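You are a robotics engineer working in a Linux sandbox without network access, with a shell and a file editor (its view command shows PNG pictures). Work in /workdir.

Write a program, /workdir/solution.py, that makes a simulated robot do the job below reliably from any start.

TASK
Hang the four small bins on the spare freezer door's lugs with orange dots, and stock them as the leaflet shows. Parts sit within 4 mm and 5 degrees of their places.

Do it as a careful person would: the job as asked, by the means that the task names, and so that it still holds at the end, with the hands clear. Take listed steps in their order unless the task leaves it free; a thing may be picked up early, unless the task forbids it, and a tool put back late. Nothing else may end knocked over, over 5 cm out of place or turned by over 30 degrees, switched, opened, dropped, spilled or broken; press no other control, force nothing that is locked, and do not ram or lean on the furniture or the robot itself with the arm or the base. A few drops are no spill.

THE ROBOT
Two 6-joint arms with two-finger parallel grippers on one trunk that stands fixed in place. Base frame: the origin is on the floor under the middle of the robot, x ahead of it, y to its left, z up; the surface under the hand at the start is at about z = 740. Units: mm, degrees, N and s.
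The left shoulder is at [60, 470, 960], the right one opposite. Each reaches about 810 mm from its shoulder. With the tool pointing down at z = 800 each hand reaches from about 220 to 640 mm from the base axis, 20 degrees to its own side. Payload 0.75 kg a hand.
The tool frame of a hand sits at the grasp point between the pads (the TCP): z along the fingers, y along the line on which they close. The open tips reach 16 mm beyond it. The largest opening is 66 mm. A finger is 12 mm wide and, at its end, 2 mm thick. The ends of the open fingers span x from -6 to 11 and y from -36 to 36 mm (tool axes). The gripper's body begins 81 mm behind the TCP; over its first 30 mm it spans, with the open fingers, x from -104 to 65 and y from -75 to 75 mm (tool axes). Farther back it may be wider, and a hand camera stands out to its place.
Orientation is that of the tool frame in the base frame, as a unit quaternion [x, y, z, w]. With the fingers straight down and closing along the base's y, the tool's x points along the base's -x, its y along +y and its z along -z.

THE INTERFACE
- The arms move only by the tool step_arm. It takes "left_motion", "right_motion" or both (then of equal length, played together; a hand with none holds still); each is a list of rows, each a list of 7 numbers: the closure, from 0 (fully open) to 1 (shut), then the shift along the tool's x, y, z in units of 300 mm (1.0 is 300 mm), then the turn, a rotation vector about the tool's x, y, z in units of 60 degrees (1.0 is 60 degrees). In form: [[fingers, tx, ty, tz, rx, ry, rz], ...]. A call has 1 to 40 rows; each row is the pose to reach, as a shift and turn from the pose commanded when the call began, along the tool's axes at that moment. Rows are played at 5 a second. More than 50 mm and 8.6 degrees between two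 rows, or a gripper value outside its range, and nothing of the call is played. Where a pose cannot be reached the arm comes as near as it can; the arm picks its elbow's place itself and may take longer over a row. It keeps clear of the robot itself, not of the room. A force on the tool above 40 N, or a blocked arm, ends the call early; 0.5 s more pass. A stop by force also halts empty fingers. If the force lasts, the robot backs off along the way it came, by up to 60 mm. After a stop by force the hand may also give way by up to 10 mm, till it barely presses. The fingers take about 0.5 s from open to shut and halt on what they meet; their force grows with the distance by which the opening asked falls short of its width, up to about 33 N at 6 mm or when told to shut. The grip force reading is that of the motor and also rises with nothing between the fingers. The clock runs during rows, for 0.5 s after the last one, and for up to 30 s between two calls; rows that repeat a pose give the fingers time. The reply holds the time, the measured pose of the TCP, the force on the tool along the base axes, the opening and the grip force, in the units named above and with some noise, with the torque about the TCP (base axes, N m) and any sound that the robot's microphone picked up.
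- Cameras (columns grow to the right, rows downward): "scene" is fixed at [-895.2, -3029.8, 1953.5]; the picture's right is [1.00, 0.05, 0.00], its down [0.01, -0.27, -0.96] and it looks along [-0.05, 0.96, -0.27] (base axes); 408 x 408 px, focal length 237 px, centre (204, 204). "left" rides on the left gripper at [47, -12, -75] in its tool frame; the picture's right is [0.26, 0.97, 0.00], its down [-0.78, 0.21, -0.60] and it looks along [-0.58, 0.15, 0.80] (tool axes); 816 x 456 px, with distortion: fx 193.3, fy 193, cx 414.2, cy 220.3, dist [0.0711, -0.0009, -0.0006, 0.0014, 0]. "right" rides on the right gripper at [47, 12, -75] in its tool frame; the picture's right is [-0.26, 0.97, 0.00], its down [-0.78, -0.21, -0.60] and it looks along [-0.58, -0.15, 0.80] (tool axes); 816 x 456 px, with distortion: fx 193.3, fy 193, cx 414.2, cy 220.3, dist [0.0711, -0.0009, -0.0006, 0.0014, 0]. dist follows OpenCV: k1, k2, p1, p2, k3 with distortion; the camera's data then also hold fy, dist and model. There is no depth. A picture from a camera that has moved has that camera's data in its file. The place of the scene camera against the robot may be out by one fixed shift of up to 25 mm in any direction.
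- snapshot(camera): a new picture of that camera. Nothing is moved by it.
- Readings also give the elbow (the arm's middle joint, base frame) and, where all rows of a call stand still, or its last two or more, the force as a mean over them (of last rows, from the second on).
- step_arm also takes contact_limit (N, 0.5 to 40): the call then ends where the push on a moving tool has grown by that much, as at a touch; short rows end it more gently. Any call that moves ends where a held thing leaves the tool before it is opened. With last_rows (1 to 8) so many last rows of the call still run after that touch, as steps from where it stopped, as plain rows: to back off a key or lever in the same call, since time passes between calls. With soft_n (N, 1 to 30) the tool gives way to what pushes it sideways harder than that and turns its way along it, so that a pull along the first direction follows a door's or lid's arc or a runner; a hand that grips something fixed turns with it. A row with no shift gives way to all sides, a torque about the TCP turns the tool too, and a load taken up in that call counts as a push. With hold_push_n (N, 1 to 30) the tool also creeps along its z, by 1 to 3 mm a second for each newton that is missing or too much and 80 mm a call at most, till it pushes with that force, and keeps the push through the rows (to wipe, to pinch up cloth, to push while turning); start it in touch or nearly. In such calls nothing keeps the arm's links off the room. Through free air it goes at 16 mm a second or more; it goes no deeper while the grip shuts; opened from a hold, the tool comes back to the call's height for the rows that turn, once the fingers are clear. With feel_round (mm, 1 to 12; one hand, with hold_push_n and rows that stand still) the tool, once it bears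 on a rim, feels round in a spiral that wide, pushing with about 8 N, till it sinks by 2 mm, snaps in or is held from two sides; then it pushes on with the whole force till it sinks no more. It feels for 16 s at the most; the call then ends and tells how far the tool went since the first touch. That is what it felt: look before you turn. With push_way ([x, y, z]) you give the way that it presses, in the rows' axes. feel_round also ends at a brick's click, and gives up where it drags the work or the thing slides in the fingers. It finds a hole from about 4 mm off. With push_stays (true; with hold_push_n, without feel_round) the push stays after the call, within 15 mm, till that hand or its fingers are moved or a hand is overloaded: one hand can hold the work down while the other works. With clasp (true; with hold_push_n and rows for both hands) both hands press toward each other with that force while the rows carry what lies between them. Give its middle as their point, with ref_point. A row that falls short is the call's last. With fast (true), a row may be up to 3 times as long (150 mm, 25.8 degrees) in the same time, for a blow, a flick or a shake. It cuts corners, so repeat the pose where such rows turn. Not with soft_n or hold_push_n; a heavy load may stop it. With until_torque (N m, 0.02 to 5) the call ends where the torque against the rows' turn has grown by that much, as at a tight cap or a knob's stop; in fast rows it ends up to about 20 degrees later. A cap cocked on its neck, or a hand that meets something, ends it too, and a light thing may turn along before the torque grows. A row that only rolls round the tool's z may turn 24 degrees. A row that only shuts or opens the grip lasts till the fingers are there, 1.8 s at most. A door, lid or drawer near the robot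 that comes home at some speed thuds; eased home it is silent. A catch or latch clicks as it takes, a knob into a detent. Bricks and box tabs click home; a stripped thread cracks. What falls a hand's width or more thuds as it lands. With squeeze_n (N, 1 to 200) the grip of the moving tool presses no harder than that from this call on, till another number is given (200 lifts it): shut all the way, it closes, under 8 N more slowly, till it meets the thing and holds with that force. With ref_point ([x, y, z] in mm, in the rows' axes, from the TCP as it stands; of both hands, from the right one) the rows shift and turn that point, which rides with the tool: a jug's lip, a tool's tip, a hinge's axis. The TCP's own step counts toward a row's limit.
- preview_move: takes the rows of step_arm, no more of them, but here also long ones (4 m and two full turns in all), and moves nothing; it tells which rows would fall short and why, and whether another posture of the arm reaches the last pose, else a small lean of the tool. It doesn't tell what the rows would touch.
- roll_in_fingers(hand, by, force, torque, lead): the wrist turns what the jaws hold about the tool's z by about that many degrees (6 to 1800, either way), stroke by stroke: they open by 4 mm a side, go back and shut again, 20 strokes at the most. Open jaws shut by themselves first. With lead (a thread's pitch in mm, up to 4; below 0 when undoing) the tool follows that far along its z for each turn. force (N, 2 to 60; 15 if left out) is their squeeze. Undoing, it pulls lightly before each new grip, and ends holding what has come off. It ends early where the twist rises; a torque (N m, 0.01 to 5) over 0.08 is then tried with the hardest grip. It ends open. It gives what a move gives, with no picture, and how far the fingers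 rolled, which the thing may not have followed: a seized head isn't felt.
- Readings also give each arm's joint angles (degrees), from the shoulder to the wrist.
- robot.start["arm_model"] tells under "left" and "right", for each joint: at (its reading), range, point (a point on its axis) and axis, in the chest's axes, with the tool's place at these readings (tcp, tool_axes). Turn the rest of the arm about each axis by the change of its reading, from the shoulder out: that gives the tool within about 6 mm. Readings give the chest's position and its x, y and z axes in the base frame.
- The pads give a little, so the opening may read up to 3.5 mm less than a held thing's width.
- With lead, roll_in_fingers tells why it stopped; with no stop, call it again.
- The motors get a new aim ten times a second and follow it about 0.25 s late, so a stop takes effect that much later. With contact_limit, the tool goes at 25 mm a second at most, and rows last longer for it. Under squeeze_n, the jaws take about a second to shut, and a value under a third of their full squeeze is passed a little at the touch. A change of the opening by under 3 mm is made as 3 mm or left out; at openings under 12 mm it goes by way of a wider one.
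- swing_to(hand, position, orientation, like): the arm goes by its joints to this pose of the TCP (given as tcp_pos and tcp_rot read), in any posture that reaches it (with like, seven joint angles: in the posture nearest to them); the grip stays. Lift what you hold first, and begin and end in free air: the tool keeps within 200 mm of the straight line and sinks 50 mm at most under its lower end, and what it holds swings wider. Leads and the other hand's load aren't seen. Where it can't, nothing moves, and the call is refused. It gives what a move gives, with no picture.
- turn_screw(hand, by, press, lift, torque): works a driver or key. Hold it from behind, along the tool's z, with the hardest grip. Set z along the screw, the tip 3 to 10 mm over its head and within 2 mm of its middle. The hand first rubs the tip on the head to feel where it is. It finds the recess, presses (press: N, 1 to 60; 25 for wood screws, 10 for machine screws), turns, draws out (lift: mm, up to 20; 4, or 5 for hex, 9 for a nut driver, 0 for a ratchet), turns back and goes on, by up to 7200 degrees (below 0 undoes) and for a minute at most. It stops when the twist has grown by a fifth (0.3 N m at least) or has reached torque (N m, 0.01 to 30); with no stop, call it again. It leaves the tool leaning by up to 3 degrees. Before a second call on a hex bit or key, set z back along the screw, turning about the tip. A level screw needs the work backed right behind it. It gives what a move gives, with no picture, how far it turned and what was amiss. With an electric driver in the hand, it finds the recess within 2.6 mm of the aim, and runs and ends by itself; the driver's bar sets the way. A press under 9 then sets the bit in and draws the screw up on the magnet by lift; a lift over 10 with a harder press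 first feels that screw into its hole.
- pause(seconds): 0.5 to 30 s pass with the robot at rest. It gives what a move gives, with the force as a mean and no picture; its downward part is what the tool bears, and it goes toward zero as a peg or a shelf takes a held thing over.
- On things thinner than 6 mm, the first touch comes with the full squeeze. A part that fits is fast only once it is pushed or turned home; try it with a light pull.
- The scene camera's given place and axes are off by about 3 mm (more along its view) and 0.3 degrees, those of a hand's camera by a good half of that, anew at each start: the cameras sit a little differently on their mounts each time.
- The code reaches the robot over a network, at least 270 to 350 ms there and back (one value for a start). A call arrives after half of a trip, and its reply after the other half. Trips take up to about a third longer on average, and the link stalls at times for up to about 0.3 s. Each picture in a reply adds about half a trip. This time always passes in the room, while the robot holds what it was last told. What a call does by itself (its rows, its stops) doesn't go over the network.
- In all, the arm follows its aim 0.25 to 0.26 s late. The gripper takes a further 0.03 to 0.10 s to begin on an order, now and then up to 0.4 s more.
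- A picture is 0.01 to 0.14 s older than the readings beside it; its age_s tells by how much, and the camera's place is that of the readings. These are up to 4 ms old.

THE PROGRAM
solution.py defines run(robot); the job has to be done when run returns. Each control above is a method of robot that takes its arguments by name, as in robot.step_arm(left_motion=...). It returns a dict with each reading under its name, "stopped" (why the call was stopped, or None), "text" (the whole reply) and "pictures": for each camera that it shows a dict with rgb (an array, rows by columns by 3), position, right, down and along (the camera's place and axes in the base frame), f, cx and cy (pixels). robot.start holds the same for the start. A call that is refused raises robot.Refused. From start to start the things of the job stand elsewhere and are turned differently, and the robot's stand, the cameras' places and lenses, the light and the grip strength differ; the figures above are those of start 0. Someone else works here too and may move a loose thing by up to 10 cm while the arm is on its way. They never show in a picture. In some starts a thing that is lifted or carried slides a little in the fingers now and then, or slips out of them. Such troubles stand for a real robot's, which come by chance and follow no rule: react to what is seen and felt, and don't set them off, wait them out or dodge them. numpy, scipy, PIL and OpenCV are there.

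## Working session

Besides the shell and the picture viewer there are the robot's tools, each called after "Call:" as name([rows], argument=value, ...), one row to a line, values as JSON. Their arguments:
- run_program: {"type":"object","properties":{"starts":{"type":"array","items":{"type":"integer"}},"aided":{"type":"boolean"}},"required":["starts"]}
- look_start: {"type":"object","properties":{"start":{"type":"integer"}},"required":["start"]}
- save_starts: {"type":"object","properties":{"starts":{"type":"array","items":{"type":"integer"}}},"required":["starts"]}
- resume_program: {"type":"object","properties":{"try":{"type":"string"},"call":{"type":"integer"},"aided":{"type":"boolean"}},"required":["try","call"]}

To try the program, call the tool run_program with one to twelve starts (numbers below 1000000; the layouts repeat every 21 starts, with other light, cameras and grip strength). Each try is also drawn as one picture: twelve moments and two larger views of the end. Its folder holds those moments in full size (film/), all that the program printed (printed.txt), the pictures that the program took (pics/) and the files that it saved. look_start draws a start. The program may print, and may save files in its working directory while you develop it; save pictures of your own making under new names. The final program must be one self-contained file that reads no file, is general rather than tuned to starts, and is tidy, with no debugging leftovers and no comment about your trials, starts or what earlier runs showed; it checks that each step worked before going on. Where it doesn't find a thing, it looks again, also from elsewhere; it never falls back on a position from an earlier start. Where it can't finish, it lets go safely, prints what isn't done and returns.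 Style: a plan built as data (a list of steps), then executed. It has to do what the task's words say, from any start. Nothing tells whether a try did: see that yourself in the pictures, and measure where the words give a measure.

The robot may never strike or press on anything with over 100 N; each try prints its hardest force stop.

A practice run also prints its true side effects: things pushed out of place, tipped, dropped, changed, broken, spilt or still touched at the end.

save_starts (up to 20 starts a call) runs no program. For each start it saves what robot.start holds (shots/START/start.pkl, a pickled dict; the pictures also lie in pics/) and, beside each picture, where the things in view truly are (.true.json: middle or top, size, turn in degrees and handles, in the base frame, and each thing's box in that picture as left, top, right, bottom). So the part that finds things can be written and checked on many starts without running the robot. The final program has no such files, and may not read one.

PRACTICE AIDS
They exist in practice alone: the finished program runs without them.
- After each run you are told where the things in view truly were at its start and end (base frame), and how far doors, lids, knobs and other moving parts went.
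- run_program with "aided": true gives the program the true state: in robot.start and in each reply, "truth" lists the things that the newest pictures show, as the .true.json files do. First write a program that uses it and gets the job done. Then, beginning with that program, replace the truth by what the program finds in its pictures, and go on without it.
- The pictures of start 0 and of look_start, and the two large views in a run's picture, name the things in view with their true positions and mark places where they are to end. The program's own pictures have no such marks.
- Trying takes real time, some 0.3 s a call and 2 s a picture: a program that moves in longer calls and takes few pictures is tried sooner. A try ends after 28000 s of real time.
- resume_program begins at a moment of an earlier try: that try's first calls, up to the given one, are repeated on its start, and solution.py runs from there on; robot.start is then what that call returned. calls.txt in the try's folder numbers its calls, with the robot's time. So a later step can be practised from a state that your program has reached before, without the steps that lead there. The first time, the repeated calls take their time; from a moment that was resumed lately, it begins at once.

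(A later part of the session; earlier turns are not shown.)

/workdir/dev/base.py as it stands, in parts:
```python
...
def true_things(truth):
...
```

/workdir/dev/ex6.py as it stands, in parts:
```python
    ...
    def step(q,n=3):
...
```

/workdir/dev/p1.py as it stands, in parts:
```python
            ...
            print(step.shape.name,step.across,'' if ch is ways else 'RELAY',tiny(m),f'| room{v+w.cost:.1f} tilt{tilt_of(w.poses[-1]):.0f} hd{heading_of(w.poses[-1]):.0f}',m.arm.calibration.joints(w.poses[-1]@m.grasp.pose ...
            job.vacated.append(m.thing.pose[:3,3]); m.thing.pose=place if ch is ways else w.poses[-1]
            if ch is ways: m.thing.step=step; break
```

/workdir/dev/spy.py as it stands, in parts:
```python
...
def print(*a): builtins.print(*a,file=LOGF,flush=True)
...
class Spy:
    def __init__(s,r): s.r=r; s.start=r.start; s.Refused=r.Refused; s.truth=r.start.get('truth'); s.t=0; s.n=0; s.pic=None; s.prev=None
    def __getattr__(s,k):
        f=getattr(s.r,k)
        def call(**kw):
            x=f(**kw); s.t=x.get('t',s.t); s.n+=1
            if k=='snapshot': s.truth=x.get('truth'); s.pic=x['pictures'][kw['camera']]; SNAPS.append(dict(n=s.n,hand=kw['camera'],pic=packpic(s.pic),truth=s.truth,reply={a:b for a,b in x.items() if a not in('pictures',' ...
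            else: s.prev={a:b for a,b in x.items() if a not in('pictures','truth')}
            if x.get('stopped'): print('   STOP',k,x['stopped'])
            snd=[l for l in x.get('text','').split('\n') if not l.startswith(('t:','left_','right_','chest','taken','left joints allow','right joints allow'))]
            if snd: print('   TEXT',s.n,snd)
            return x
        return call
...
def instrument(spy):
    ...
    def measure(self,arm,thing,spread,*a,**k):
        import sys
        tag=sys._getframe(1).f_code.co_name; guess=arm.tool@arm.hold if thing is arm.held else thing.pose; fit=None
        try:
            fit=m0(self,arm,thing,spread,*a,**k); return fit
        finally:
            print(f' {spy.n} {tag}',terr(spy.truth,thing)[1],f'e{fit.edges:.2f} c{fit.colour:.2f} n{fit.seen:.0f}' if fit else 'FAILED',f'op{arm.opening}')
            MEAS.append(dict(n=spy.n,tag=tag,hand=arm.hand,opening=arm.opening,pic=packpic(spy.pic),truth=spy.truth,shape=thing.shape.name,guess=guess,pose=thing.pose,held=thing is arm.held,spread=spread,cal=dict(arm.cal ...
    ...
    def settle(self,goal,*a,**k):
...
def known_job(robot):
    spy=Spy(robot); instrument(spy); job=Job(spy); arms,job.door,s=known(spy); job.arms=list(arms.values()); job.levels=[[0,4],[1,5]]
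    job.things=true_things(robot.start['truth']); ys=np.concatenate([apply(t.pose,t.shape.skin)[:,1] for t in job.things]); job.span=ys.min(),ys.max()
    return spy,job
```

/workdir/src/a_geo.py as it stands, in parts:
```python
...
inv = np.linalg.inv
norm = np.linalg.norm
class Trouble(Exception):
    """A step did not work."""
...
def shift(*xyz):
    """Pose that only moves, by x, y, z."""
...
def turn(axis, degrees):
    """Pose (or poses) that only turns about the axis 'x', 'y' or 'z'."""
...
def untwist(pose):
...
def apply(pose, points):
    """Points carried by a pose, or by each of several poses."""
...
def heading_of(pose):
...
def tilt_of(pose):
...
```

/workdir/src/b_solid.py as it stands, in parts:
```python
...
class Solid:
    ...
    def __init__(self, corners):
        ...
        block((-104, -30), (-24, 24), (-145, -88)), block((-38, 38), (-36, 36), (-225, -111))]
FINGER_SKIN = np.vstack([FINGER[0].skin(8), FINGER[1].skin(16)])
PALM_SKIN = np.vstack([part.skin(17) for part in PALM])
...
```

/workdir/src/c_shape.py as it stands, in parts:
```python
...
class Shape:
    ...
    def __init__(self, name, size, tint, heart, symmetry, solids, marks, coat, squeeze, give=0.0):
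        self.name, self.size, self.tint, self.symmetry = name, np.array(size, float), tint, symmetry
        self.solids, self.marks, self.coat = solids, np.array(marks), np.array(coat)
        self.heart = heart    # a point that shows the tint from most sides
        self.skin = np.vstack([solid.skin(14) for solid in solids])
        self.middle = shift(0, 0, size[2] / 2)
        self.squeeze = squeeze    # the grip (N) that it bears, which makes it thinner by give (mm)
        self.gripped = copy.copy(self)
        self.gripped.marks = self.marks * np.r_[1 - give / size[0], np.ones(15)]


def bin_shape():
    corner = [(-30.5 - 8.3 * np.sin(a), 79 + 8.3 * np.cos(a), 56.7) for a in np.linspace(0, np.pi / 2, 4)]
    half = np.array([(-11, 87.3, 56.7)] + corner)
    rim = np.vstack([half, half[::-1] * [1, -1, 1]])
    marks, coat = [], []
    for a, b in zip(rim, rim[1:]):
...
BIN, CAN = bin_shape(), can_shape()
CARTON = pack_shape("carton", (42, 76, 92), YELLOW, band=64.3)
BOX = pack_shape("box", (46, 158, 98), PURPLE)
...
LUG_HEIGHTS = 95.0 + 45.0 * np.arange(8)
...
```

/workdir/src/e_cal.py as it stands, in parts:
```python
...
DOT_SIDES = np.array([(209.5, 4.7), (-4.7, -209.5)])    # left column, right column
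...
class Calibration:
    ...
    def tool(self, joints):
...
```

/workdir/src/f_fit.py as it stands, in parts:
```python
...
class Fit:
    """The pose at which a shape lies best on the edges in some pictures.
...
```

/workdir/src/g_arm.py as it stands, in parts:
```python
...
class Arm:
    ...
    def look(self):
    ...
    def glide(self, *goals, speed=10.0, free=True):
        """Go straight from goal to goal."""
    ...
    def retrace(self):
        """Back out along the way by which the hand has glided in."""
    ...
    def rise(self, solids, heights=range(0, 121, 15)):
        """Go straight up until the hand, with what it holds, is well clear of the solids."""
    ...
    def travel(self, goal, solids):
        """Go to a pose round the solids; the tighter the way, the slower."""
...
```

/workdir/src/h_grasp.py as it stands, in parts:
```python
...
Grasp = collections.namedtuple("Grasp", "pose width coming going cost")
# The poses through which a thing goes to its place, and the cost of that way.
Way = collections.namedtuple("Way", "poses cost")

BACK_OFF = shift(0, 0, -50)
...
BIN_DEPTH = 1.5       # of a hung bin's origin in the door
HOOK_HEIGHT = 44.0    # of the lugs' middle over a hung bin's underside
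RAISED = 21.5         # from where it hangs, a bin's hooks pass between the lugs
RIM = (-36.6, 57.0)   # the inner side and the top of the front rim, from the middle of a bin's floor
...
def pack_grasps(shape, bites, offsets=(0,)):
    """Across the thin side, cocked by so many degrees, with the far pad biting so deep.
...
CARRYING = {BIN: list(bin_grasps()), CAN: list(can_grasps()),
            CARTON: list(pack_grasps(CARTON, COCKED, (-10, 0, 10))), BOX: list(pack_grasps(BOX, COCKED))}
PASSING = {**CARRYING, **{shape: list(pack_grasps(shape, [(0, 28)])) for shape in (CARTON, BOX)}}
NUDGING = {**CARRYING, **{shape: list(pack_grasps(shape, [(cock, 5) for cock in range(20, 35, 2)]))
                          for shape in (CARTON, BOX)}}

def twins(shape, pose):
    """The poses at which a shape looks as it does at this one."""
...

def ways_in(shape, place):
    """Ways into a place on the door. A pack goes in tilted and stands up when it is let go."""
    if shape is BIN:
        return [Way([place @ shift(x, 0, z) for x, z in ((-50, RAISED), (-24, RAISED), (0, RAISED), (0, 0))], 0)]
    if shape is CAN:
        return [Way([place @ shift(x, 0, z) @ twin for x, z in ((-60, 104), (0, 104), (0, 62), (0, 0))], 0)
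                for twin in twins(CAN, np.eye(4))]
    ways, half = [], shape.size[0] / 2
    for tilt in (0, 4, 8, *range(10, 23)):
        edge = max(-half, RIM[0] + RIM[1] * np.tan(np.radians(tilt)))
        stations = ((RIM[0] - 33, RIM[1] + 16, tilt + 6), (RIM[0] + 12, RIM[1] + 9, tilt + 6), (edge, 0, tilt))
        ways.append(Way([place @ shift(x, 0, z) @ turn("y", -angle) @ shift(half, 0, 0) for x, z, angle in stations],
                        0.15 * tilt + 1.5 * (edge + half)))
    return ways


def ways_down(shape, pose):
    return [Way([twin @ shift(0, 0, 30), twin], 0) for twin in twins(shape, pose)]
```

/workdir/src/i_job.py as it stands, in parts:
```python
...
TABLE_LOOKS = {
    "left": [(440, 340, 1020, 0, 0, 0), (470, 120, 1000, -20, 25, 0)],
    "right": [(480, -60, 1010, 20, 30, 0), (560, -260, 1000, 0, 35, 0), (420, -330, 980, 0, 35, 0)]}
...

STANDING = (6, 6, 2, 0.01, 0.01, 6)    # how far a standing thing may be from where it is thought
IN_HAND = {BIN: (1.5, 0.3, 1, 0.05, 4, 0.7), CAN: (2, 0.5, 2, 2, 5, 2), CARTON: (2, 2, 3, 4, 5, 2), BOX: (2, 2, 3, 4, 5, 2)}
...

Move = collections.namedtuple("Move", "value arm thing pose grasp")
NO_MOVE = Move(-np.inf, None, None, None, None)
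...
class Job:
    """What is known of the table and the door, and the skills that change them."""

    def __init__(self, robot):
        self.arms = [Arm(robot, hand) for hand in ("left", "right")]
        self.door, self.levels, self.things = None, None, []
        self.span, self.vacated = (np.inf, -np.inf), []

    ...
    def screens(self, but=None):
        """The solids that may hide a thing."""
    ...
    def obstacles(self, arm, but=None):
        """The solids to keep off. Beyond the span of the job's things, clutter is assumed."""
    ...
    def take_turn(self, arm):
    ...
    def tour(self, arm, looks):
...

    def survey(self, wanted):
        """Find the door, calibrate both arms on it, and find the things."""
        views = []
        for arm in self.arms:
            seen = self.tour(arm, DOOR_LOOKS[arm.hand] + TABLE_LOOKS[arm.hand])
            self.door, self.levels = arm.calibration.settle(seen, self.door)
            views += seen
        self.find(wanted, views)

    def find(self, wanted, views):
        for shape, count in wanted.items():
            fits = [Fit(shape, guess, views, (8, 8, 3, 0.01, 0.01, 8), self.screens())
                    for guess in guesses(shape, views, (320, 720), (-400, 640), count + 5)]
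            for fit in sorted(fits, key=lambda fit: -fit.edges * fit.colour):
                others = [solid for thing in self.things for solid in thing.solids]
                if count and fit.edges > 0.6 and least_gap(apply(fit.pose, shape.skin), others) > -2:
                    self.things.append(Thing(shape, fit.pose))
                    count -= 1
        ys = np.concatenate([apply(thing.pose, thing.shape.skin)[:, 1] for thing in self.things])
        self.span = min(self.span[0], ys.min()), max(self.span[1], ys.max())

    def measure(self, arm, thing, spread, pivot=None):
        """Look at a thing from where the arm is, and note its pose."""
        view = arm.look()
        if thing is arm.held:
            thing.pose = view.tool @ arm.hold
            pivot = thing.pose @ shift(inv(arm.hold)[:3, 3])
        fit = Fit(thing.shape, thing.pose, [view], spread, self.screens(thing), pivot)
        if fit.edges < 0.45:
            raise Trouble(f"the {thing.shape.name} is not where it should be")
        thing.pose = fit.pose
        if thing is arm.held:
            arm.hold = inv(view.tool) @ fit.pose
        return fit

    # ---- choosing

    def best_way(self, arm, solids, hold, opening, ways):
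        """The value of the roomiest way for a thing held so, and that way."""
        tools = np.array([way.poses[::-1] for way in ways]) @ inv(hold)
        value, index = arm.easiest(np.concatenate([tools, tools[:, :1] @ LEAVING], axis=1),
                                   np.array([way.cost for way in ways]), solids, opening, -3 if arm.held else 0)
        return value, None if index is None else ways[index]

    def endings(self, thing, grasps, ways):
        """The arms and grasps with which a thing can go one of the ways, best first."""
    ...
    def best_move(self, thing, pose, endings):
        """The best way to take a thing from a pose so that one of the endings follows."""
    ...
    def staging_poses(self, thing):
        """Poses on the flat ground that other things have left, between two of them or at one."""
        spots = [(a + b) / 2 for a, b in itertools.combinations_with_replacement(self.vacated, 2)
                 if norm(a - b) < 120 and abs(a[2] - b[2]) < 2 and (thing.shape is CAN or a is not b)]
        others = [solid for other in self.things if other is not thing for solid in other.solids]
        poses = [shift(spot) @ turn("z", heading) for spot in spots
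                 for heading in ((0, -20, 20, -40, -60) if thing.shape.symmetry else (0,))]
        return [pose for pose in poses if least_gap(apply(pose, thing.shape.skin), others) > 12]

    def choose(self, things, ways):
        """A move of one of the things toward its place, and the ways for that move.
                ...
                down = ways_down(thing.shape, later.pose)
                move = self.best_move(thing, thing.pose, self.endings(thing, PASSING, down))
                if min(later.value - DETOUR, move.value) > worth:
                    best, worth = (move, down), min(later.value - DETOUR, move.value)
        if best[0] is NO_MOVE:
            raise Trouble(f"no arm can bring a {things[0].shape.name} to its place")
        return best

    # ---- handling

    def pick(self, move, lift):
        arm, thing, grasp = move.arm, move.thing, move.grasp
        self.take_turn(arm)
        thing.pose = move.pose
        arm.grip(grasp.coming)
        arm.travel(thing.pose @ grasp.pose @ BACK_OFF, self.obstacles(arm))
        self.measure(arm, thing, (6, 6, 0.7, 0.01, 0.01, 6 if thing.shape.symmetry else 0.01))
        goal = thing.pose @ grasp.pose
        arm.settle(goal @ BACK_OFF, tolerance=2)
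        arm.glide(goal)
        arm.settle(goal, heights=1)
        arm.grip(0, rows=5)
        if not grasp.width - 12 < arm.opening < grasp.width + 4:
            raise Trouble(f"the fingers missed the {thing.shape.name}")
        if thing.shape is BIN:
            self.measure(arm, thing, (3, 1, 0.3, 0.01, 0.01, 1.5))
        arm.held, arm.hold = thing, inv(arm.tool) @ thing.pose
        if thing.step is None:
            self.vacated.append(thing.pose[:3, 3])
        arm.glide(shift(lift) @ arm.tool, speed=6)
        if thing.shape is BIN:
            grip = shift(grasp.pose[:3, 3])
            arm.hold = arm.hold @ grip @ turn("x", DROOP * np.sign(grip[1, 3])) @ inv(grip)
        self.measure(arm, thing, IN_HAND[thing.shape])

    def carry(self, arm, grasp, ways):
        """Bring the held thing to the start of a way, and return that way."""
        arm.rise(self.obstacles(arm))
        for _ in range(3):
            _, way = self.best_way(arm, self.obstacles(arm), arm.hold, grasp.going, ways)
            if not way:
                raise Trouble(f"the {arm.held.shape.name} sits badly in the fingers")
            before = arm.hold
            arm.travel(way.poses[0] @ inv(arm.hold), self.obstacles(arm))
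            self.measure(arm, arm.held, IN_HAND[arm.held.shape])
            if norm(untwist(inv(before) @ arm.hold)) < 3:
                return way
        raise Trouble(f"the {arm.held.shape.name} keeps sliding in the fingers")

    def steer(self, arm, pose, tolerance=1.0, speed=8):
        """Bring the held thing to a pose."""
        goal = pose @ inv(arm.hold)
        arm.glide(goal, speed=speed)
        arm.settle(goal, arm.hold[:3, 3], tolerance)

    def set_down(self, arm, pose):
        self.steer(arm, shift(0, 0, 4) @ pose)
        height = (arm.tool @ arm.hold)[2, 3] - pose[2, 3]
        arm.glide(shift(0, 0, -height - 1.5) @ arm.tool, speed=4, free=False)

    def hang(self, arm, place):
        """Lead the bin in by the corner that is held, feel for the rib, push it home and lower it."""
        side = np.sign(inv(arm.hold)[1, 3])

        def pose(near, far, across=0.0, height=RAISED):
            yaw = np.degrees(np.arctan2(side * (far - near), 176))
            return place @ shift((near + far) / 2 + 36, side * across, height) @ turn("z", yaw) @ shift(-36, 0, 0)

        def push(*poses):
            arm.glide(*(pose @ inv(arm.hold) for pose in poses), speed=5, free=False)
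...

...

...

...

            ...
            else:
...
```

```bash
cd /workdir/src && python3 - <<'E'
def sub(f,a,b,n=1):
    s=open(f).read(); assert a in s,(f,a); open(f,'w').write(s.replace(a,b) if n==0 else s.replace(a,b,n))
def cut(f,a,b,new):
    s=open(f).read(); i=s.index(a); j=s.index(b,i) if b else len(s); open(f,'w').write(s[:i]+new+s[j:])
f='i_job.py'
cut(f,'STANDING = ','Move = coll','''# How far a thing may be from where it is thought to be: mm along and degrees about its own axes.
ON_TABLE = (6, 6, 0.7, 0.01, 0.01, 6)
ON_DOOR = (6, 5, 2, 0.7, 1.5, 5)
AT_FINGERS = (2, 2, 0.7, 0.3, 0.3, 2)
IN_HAND = {BIN: (1.5, 0.3, 1, 0.05, 4, 0.7), CAN: (2, 0.5, 3, 2, 5, 2),
           CARTON: (0.8, 1.5, 2, 3, 4, 1), BOX: (0.8, 1.5, 2, 3, 4, 1)}
DROOP = 1.0       # degrees by which a bin hangs from its one wall
TOLERANCE = 2.8   # mm and degrees by which a thing may be seen off its place
TRIES = 8

''')
cut(f,'    def measure(self','    # ---- choosing','''    def review(self):
        """Look over the table again and find the loose things anew."""
        views = [view for arm in self.arms for view in self.tour(arm, TABLE_LOOKS[arm.hand])]
        self.things = [thing for thing in self.things if thing.step]
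        self.find(views)

    def measure(self, arm, thing, spread):
        """Look at a thing from where the arm is, note its pose, and return how far that has changed."""
        view, shape, pivot = arm.look(), thing.shape, None
        if thing is arm.held:
            thing.pose, shape = view.tool @ arm.hold, shape.gripped
            pivot = thing.pose @ shift(apply(inv(arm.hold), PADS))
        fit = Fit(shape, thing.pose, [view], np.multiply(spread, [1] * 5 + [bool(shape.symmetry) or 0.01]),
                  self.screens(thing), pivot)
        if fit.edges < 0.45:
            raise Trouble(f"the {shape.name} is not where it should be")
        change, thing.pose = shape.apart(thing.pose, fit.pose), fit.pose
        if thing is arm.held:
            arm.hold = inv(view.tool) @ fit.pose
        self.last_fit = fit
        return change

''')
sub(f,'''    def __init__(self, robot):
''','''    def __init__(self, robot, plan):
        self.wanted = collections.Counter(step.shape for step in plan)
''')
sub(f,'def survey(self, wanted):','def survey(self):'); sub(f,'self.find(wanted, views)','self.find(views)')
sub(f,'''    def find(self, wanted, views):
        for shape, count in wanted.items():
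''','''    def find(self, views):
        for shape, count in (self.wanted - collections.Counter(thing.shape for thing in self.things)).items():
''')
cut(f,'    # ---- handling',None,'''    # ---- handling

    def pick(self, move, lift):
        arm, thing, grasp = move.arm, move.thing, move.grasp
        self.take_turn(arm)
        thing.pose, arm.grasp = move.pose, grasp
        arm.grip(grasp.coming)
        arm.travel(thing.pose @ grasp.pose @ BACK_OFF, self.obstacles(arm))
        if self.measure(arm, thing, ON_DOOR if thing.step else ON_TABLE) > 8:
            raise Trouble(f"the {thing.shape.name} has moved")
        arm.settle(thing.pose @ grasp.pose @ BACK_OFF, tolerance=2)
        arm.glide(thing.pose @ grasp.pose)
        if thing.shape is not BIN:
            self.measure(arm, thing, AT_FINGERS)
        arm.settle(thing.pose @ grasp.pose, heights=0.7)
        arm.grip(0, thing.shape.squeeze, rows=7)
        if not grasp.width - 12 < arm.opening < grasp.width + 4:
            raise Trouble(f"the fingers missed the {thing.shape.name}")
        if thing.shape is BIN:
            self.measure(arm, thing, AT_FINGERS)
        arm.held, arm.hold, arm.trail = thing, inv(arm.tool) @ thing.pose, []
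        if not thing.step:
            self.vacated.append(thing.pose)
        arm.glide(shift(0, 0, lift) @ arm.tool, speed=6)
        if thing.shape is BIN:
            grip = shift(grasp.pose[:3, 3])
            arm.hold = arm.hold @ grip @ turn("x", DROOP * np.sign(grip[1, 3])) @ inv(grip)
        self.measure(arm, thing, IN_HAND[thing.shape])

    def way_for(self, arm, ways):
        """The best of the ways for the thing as it now sits in the hand."""
        _, way = self.best_way(arm, self.obstacles(arm), arm.hold, arm.grasp.going, ways)
        if not way:
            raise Trouble(f"the {arm.held.shape.name} sits badly in the fingers")
        return way

    def carry(self, arm, ways):
        """Bring the held thing to the start of a way, and return that way."""
        arm.rise(self.obstacles(arm))
        for _ in range(3):
            arm.travel(self.way_for(arm, ways).poses[0] @ inv(arm.hold), self.obstacles(arm))
            if self.measure(arm, arm.held, IN_HAND[arm.held.shape]) < 3:
                return min(ways, key=lambda way: norm(untwist(inv(way.poses[0]) @ arm.held.pose)[3:]))
        raise Trouble(f"the {arm.held.shape.name} keeps sliding in the fingers")

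    def steer(self, arm, pose, tolerance=1.0, speed=8):
        """Bring the held thing to a pose."""
        goal = pose @ inv(arm.hold)
        arm.glide(goal, speed=speed)
        arm.settle(goal, arm.hold[:3, 3], tolerance)

    def set_down(self, arm, way):
        for pose in way.poses[1:-1]:
            self.steer(arm, pose, 1.5)
        self.steer(arm, shift(0, 0, 5) @ way.poses[-1])
        height = (arm.tool @ arm.hold)[2, 3] - way.poses[-1][2, 3]
        arm.glide(shift(0, 0, -height - 1) @ arm.tool, speed=4, free=False)
        self.let_go(arm, way.rest)

    def hang(self, arm, place):
        """Lead the bin in by the corner that is held, feel for the rib, push it home and lower it."""
        side = np.sign(inv(arm.hold)[1, 3])

        def pose(near, far, across=0.0, height=RAISED):
            yaw = np.degrees(np.arctan2(side * (far - near), 176))
            return place @ shift((near + far) / 2 + 36, side * across, height) @ turn("z", yaw) @ shift(-36, 0, 0)

        def push(*poses):
            arm.glide(*(pose @ inv(arm.hold) for pose in poses), speed=5, free=False)
            if (inv(poses[-1]) @ arm.tool @ arm.hold)[0, 3] < -8:
                raise Trouble("the bin catches on the door")

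        self.steer(arm, pose(-39, -50, -3))
        push(pose(-26, -38, -3), pose(-26, -38, 3))
        push(pose(-20, -20, 2))
        push(pose(-5, -5))
        self.measure(arm, arm.held, IN_HAND[BIN])
        self.steer(arm, pose(-3, -3))
        push(pose(1.5, 2.5))
        push(pose(1.5, 2.5, 0, -2))
        self.let_go(arm, place)

    def let_go(self, arm, rest):
        thing = arm.held
        arm.grip(arm.grasp.going, rows=5)
        arm.held, thing.pose = None, rest
        arm.glide(arm.tool @ BACK_OFF, speed=8)
        arm.trail = []
        self.measure(arm, thing, ON_DOOR if thing.step else ON_TABLE)

    def recover(self):
        """Back out of a trouble, put down what is held, and look at the table again."""
        for arm in self.arms:
            if arm.held and arm.opening < arm.grasp.width - 12:
                arm.held.step, arm.held = None, None
            if arm.trail and not arm.held:
                arm.grip(arm.grasp.going)
            arm.retrace()
            if arm.held:
                arm.held.step = None
                self.set_down(arm, self.carry(arm, ways_down(arm.held.shape, self.vacated[-1])))
        self.review()

    # ---- the steps

    def place_of(self, step):
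        column = DOT_SIDES[step.column].mean()
        height = LUG_HEIGHTS[self.levels[step.column][step.level]] - HOOK_HEIGHT
        place = self.door @ shift(BIN_DEPTH, column, height)
        if step.shape is BIN:
            return place
        holder = min((thing.pose for thing in self.things if thing.shape is BIN),
                     key=lambda pose: norm(pose[:3, 3] - place[:3, 3]))
        return place @ shift(0.5, step.across + np.clip(0.6 * (inv(place) @ holder)[1, 3], -1.5, 1.5), 3)

    def bring(self, step):
        """Take a loose thing to the step's place, or nearer to it."""
        place = self.place_of(step)
        ways = ways_in(step.shape, place)
        loose = [thing for thing in self.things if thing.shape is step.shape and not thing.step]
        if not loose:
            raise Trouble(f"no loose {step.shape.name} is in sight")
        move, chosen = self.choose(loose, ways)
        self.pick(move, 25)
        way = self.carry(move.arm, chosen)
        move.thing.step = step if chosen is ways else None
        if move.thing.step and step.shape is BIN:
            self.hang(move.arm, place)
        else:
            self.set_down(move.arm, way)

    def adjust(self, thing):
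        """Lift a thing that is on the door a little, and put it right."""
        place = self.place_of(thing.step)
        ways = [way._replace(poses=way.poses[-1:]) for way in ways_in(thing.shape, place)]
        move = self.best_move(thing, thing.pose, self.endings(thing, NUDGING, ways))
        if move is NO_MOVE:
            raise Trouble(f"no arm can put the {thing.shape.name} right")
        if thing.shape is BIN:
            self.pick(move, RAISED + place[2, 3] - thing.pose[2, 3])
            self.hang(move.arm, place)
        else:
            self.pick(move, 5)
            self.set_down(move.arm, self.way_for(move.arm, ways))

    def perform(self, step):
        """Work on a step until a look shows that it is done."""
        for _ in range(TRIES):
            try:
                thing = next((thing for thing in self.things if thing.step is step), None)
                if not thing:
                    self.bring(step)
                elif step.shape.apart(thing.pose, self.place_of(step)) > TOLERANCE:
                    self.adjust(thing)
                else:
                    return
            except Trouble as trouble:
                print(f"To {step.words}: {trouble}; trying again.")
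                self.recover()
        raise Trouble("too many tries")


LEFT, RIGHT = LOWER, UPPER = 0, 1
Step = collections.namedtuple("Step", "words shape column level across")
PLAN = [
    Step("hang the lower left bin", BIN, LEFT, LOWER, 0),
    Step("hang the lower right bin", BIN, RIGHT, LOWER, 0),
    Step("stand the left can in the lower left bin", CAN, LEFT, LOWER, 56.5),
    Step("stand the middle can in the lower left bin", CAN, LEFT, LOWER, 0),
    Step("stand the right can in the lower left bin", CAN, LEFT, LOWER, -56.5),
    Step("stand the left carton in the lower right bin", CARTON, RIGHT, LOWER, 42),
    Step("stand the right carton in the lower right bin", CARTON, RIGHT, LOWER, -42),
    Step("hang the upper left bin", BIN, LEFT, UPPER, 0),
    Step("hang the upper right bin", BIN, RIGHT, UPPER, 0),
    Step("stand the box in the upper left bin", BOX, LEFT, UPPER, 0),
]
''')
sub(f,'''        spots = [(a + b) / 2 for a, b in itertools.combinations_with_replacement(self.vacated, 2)
''','''        spots = [pose[:3, 3] for pose in self.vacated]
        spots = [(a + b) / 2 for a, b in itertools.combinations_with_replacement(spots, 2)
''')
sub('c_shape.py','''np.ones(15)]
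''','''np.ones(15)]

    def apart(self, a, b):
        """How far two poses of this shape differ: the larger of mm between the middles, and degrees."""
        move = inv(a @ self.middle) @ b @ self.middle
        period = self.symmetry or 1e-3
        return max(norm(move[:3, 3]), tilt_of(move), abs((heading_of(move) + period / 2) % period - period / 2))
''')
sub('b_solid.py','FINGER_SKIN = ','PADS = (3.5, 0, 9)    # where the fingers bear on a thing\nFINGER_SKIN = ')
f='h_grasp.py'
sub(f,'''# The poses through which a thing goes to its place, and the cost of that way.
Way = collections.namedtuple("Way", "poses cost")''','''# The poses through which a thing goes, where it comes to rest when let go, and the cost of that way.
Way = collections.namedtuple("Way", "poses rest cost")''')
cut(f,'def ways_in',None,'''def ways_in(shape, place):
    """Ways into a place on the door. A pack goes in tilted and stands up when it is let go."""
    if shape is BIN:
        stations = ((-50, RAISED), (-24, RAISED), (0, RAISED), (0, 0))
        return [Way([place @ shift(x, 0, z) for x, z in stations], place, 0)]
    if shape is CAN:
        stations = ((-60, 104), (0, 104), (0, 62), (0, 0))
        return [Way([place @ shift(x, 0, z) @ twin for x, z in stations], place, 0) for twin in twins(CAN, np.eye(4))]
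    ways, half = [], shape.size[0] / 2
    for tilt in (0, 4, 8, *range(10, 23)):
        edge = max(-half, RIM[0] + RIM[1] * np.tan(np.radians(tilt)))
        stations = ((RIM[0] - 33, RIM[1] + 16, tilt + 6), (RIM[0] + 12, RIM[1] + 9, tilt + 6), (edge, 0, tilt))
        ways.append(Way([place @ shift(x, 0, z) @ turn("y", -angle) @ shift(half, 0, 0) for x, z, angle in stations],
                        place @ shift(edge + half, 0, 0), 0.15 * tilt + 1.5 * (edge + half)))
    return ways


def ways_down(shape, pose):
    return [Way([twin @ shift(0, 0, 30), twin], twin, 0) for twin in twins(shape, pose)]
''')
sub(f,'''NUDGING = {**CARRYING, **{shape: list(pack_grasps(shape, [(cock, 5) for cock in range(20, 35, 2)]))
                          for shape in (CARTON, BOX)}}''','''NUDGING = {BIN: CARRYING[BIN], CAN: [grasp._replace(coming=57) for grasp in CARRYING[CAN]],
           **{shape: list(pack_grasps(shape, [(cock, 5) for cock in range(20, 39, 2)])) for shape in (CARTON, BOX)}}''')
sub('i_job.py','''            arm.travel(self.way_for(arm, ways).poses[0] @ inv(arm.hold), self.obstacles(arm))
''','''            way = self.way_for(arm, ways)
            arm.travel(way.poses[0] @ inv(arm.hold), self.obstacles(arm))
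''')
sub('i_job.py','return min(ways, key=lambda way: norm(untwist(inv(way.poses[0]) @ arm.held.pose)[3:]))','return way')
E
cd ../dev; python3 - <<'E'
s=open('p1.py').read()
s=s.replace('Job(r)','Job(r,PLAN)').replace('job.vacated.append(m.thing.pose[:3,3])','job.vacated.append(m.thing.pose)')
open('p1.py','w').write(s)
s=open('spy.py').read()
s=s.replace('Job(spy)','Job(spy,PLAN)')
s=s.replace('''            fit=m0(self,arm,thing,spread,*a,**k); return fit
''','''            r=m0(self,arm,thing,spread,*a,**k); fit=self.last_fit; return r
''').replace("f'op{arm.opening}')","f'op{arm.opening}',f'd{r:.1f}' if fit else '')")
s=s.replace("            else: s.prev=","""            else: s.prev=""").replace("            if x.get('stopped')","""            if k=='snapshot': s.watch(x.get('truth'))
            if x.get('stopped')""")
s=s.replace("    def __getattr__(s,k):","""    job=None
    def watch(s,truth):
        if not s.job or not truth: return
        held=[a.held for a in s.job.arms if a.held]
        for t in true_things(truth):
            c=np.array(t.raw['centre']); ds=[norm(apply(u.pose,u.shape.middle[:3,3])-c) for u in s.job.things if u.shape is t.shape]+[norm(apply(a.tool@a.hold,a.held.shape.middle[:3,3])-c) for a in s.job.arms if a.held]
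            if ds and min(ds)>9 and s.job.door is not None: print('   WATCH',s.n,t.shape.name,c,t.raw['yaw'],t.raw['tilt'],f'{min(ds):.0f}')
    def __getattr__(s,k):""")
s=s.replace("job.arms=list(arms.values());","job.arms=list(arms.values()); spy.job=job;")
open('spy.py','w').write(s)
E
(python3 p1.py 10 12 2 2>&1 | cut -c1-100 > o1.txt &  python3 p1.py 17 16 19 2>&1 | cut -c1-100 > o2.txt; wait; cat o1.txt o2.txt | grep -v '^bin' | sed 's/tcp\[.*//' | paste -sd' ' | sed 's/start/\nstart/g')
```

```text
start 10 10 can 56.5  l v9.2 from[399.   1.] hd-0  can 0  l v1.7 from[399.  85.] hd20  can -56.5 RELAY r v11.5 from[ 522. -121.] hd49  can -56.5  l v-2.9 from[399.   1.] hd-95  carton 42 RELAY r v10.5 from[ 399. -183.] hd3  carton 42  l v6.8 from[399.   1.] hd0  carton -42  r v-14.6 from[ 393. -264.] hd-94  box 0  l v5.8 from[499.  15.] hd2  
start 12 10 can 56.5  l v9.3 from[400.  16.] hd7  can 0  l v1.3 from[382. -78.] hd-15  can -56.5 RELAY r v10.2 from[ 633. -237.] hd-24  can -56.5  l v-2.9 from[382. -78.] hd-85  carton 42 RELAY r v10.3 from[ 378. -217.] hd-111  carton 42  l v2.2 from[391. -31.] hd-0  carton -42  r v-2.7 from[ 462. -268.] hd-15  box 0 RELAY r v11.1 from[483. -73.] hd-3  box 0  l v6.7 from[391. -31.] hd-20  
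start 2 10 can 56.5  l v9.2 from[399.  35.] hd-0  can 0  l v1.6 from[399. -49.] hd-10  can -56.5 RELAY r v10.2 from[ 624. -194.] hd-4  can -56.5  l v-2.9 from[399. -49.] hd-85  carton 42 RELAY r v4.5 from[ 399. -233.] hd3  carton 42  l v2.3 from[399. -49.] hd0  carton -42  r v-1.7 from[ 488. -234.] hd-61  box 0  l v4.6 from[499. -35.] hd2  
start 17 10 can 56.5  l v9.2 from[399.  35.] hd-0  can 0  l v1.6 from[399. -49.] hd-10  can -56.5  l v-3.1 from[ 399. -133.] hd-75  carton 42 RELAY r v10.4 from[ 427. -227.] hd30  carton 42  l v2.2 from[399.  -7.] hd0  carton -42  r v-4.3 from[ 462. -307.] hd-90  box 0  l v4.6 from[499. -35.] hd2  
start 16 10 can 56.5  l v9.3 from[399. -49.] hd-15  can 0  l v1.8 from[429.  34.] hd12  can -56.5 RELAY r v11.4 from[ 499. -242.] hd-107  can -56.5  l v-2.9 from[399. -49.] hd-85  carton 42 RELAY r v10.9 from[ 389. -233.] hd-6  carton 42  l v2.3 from[399. -49.] hd0  carton -42 RELAY r v-0.1 from[ 616. -211.] hd46  carton -42  l v1.1 from[399. -49.] hd-20  box 0  l v4.6 from[499. -35.] hd2  
start 19 10 can 56.5  l v9.2 from[384. -57.] hd-9  can 0  l v1.8 from[396.  27.] hd12  can -56.5  l v-3.2 from[ 385. -141.] hd-79  carton 42 RELAY r v10.5 from[ 386. -241.] hd4  carton 42  l v2.2 from[390. -15.] hd0  carton -42  r v-2.7 from[ 610. -214.] hd-57  box 0  l v5.2 from[484. -41.] hd3 
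```

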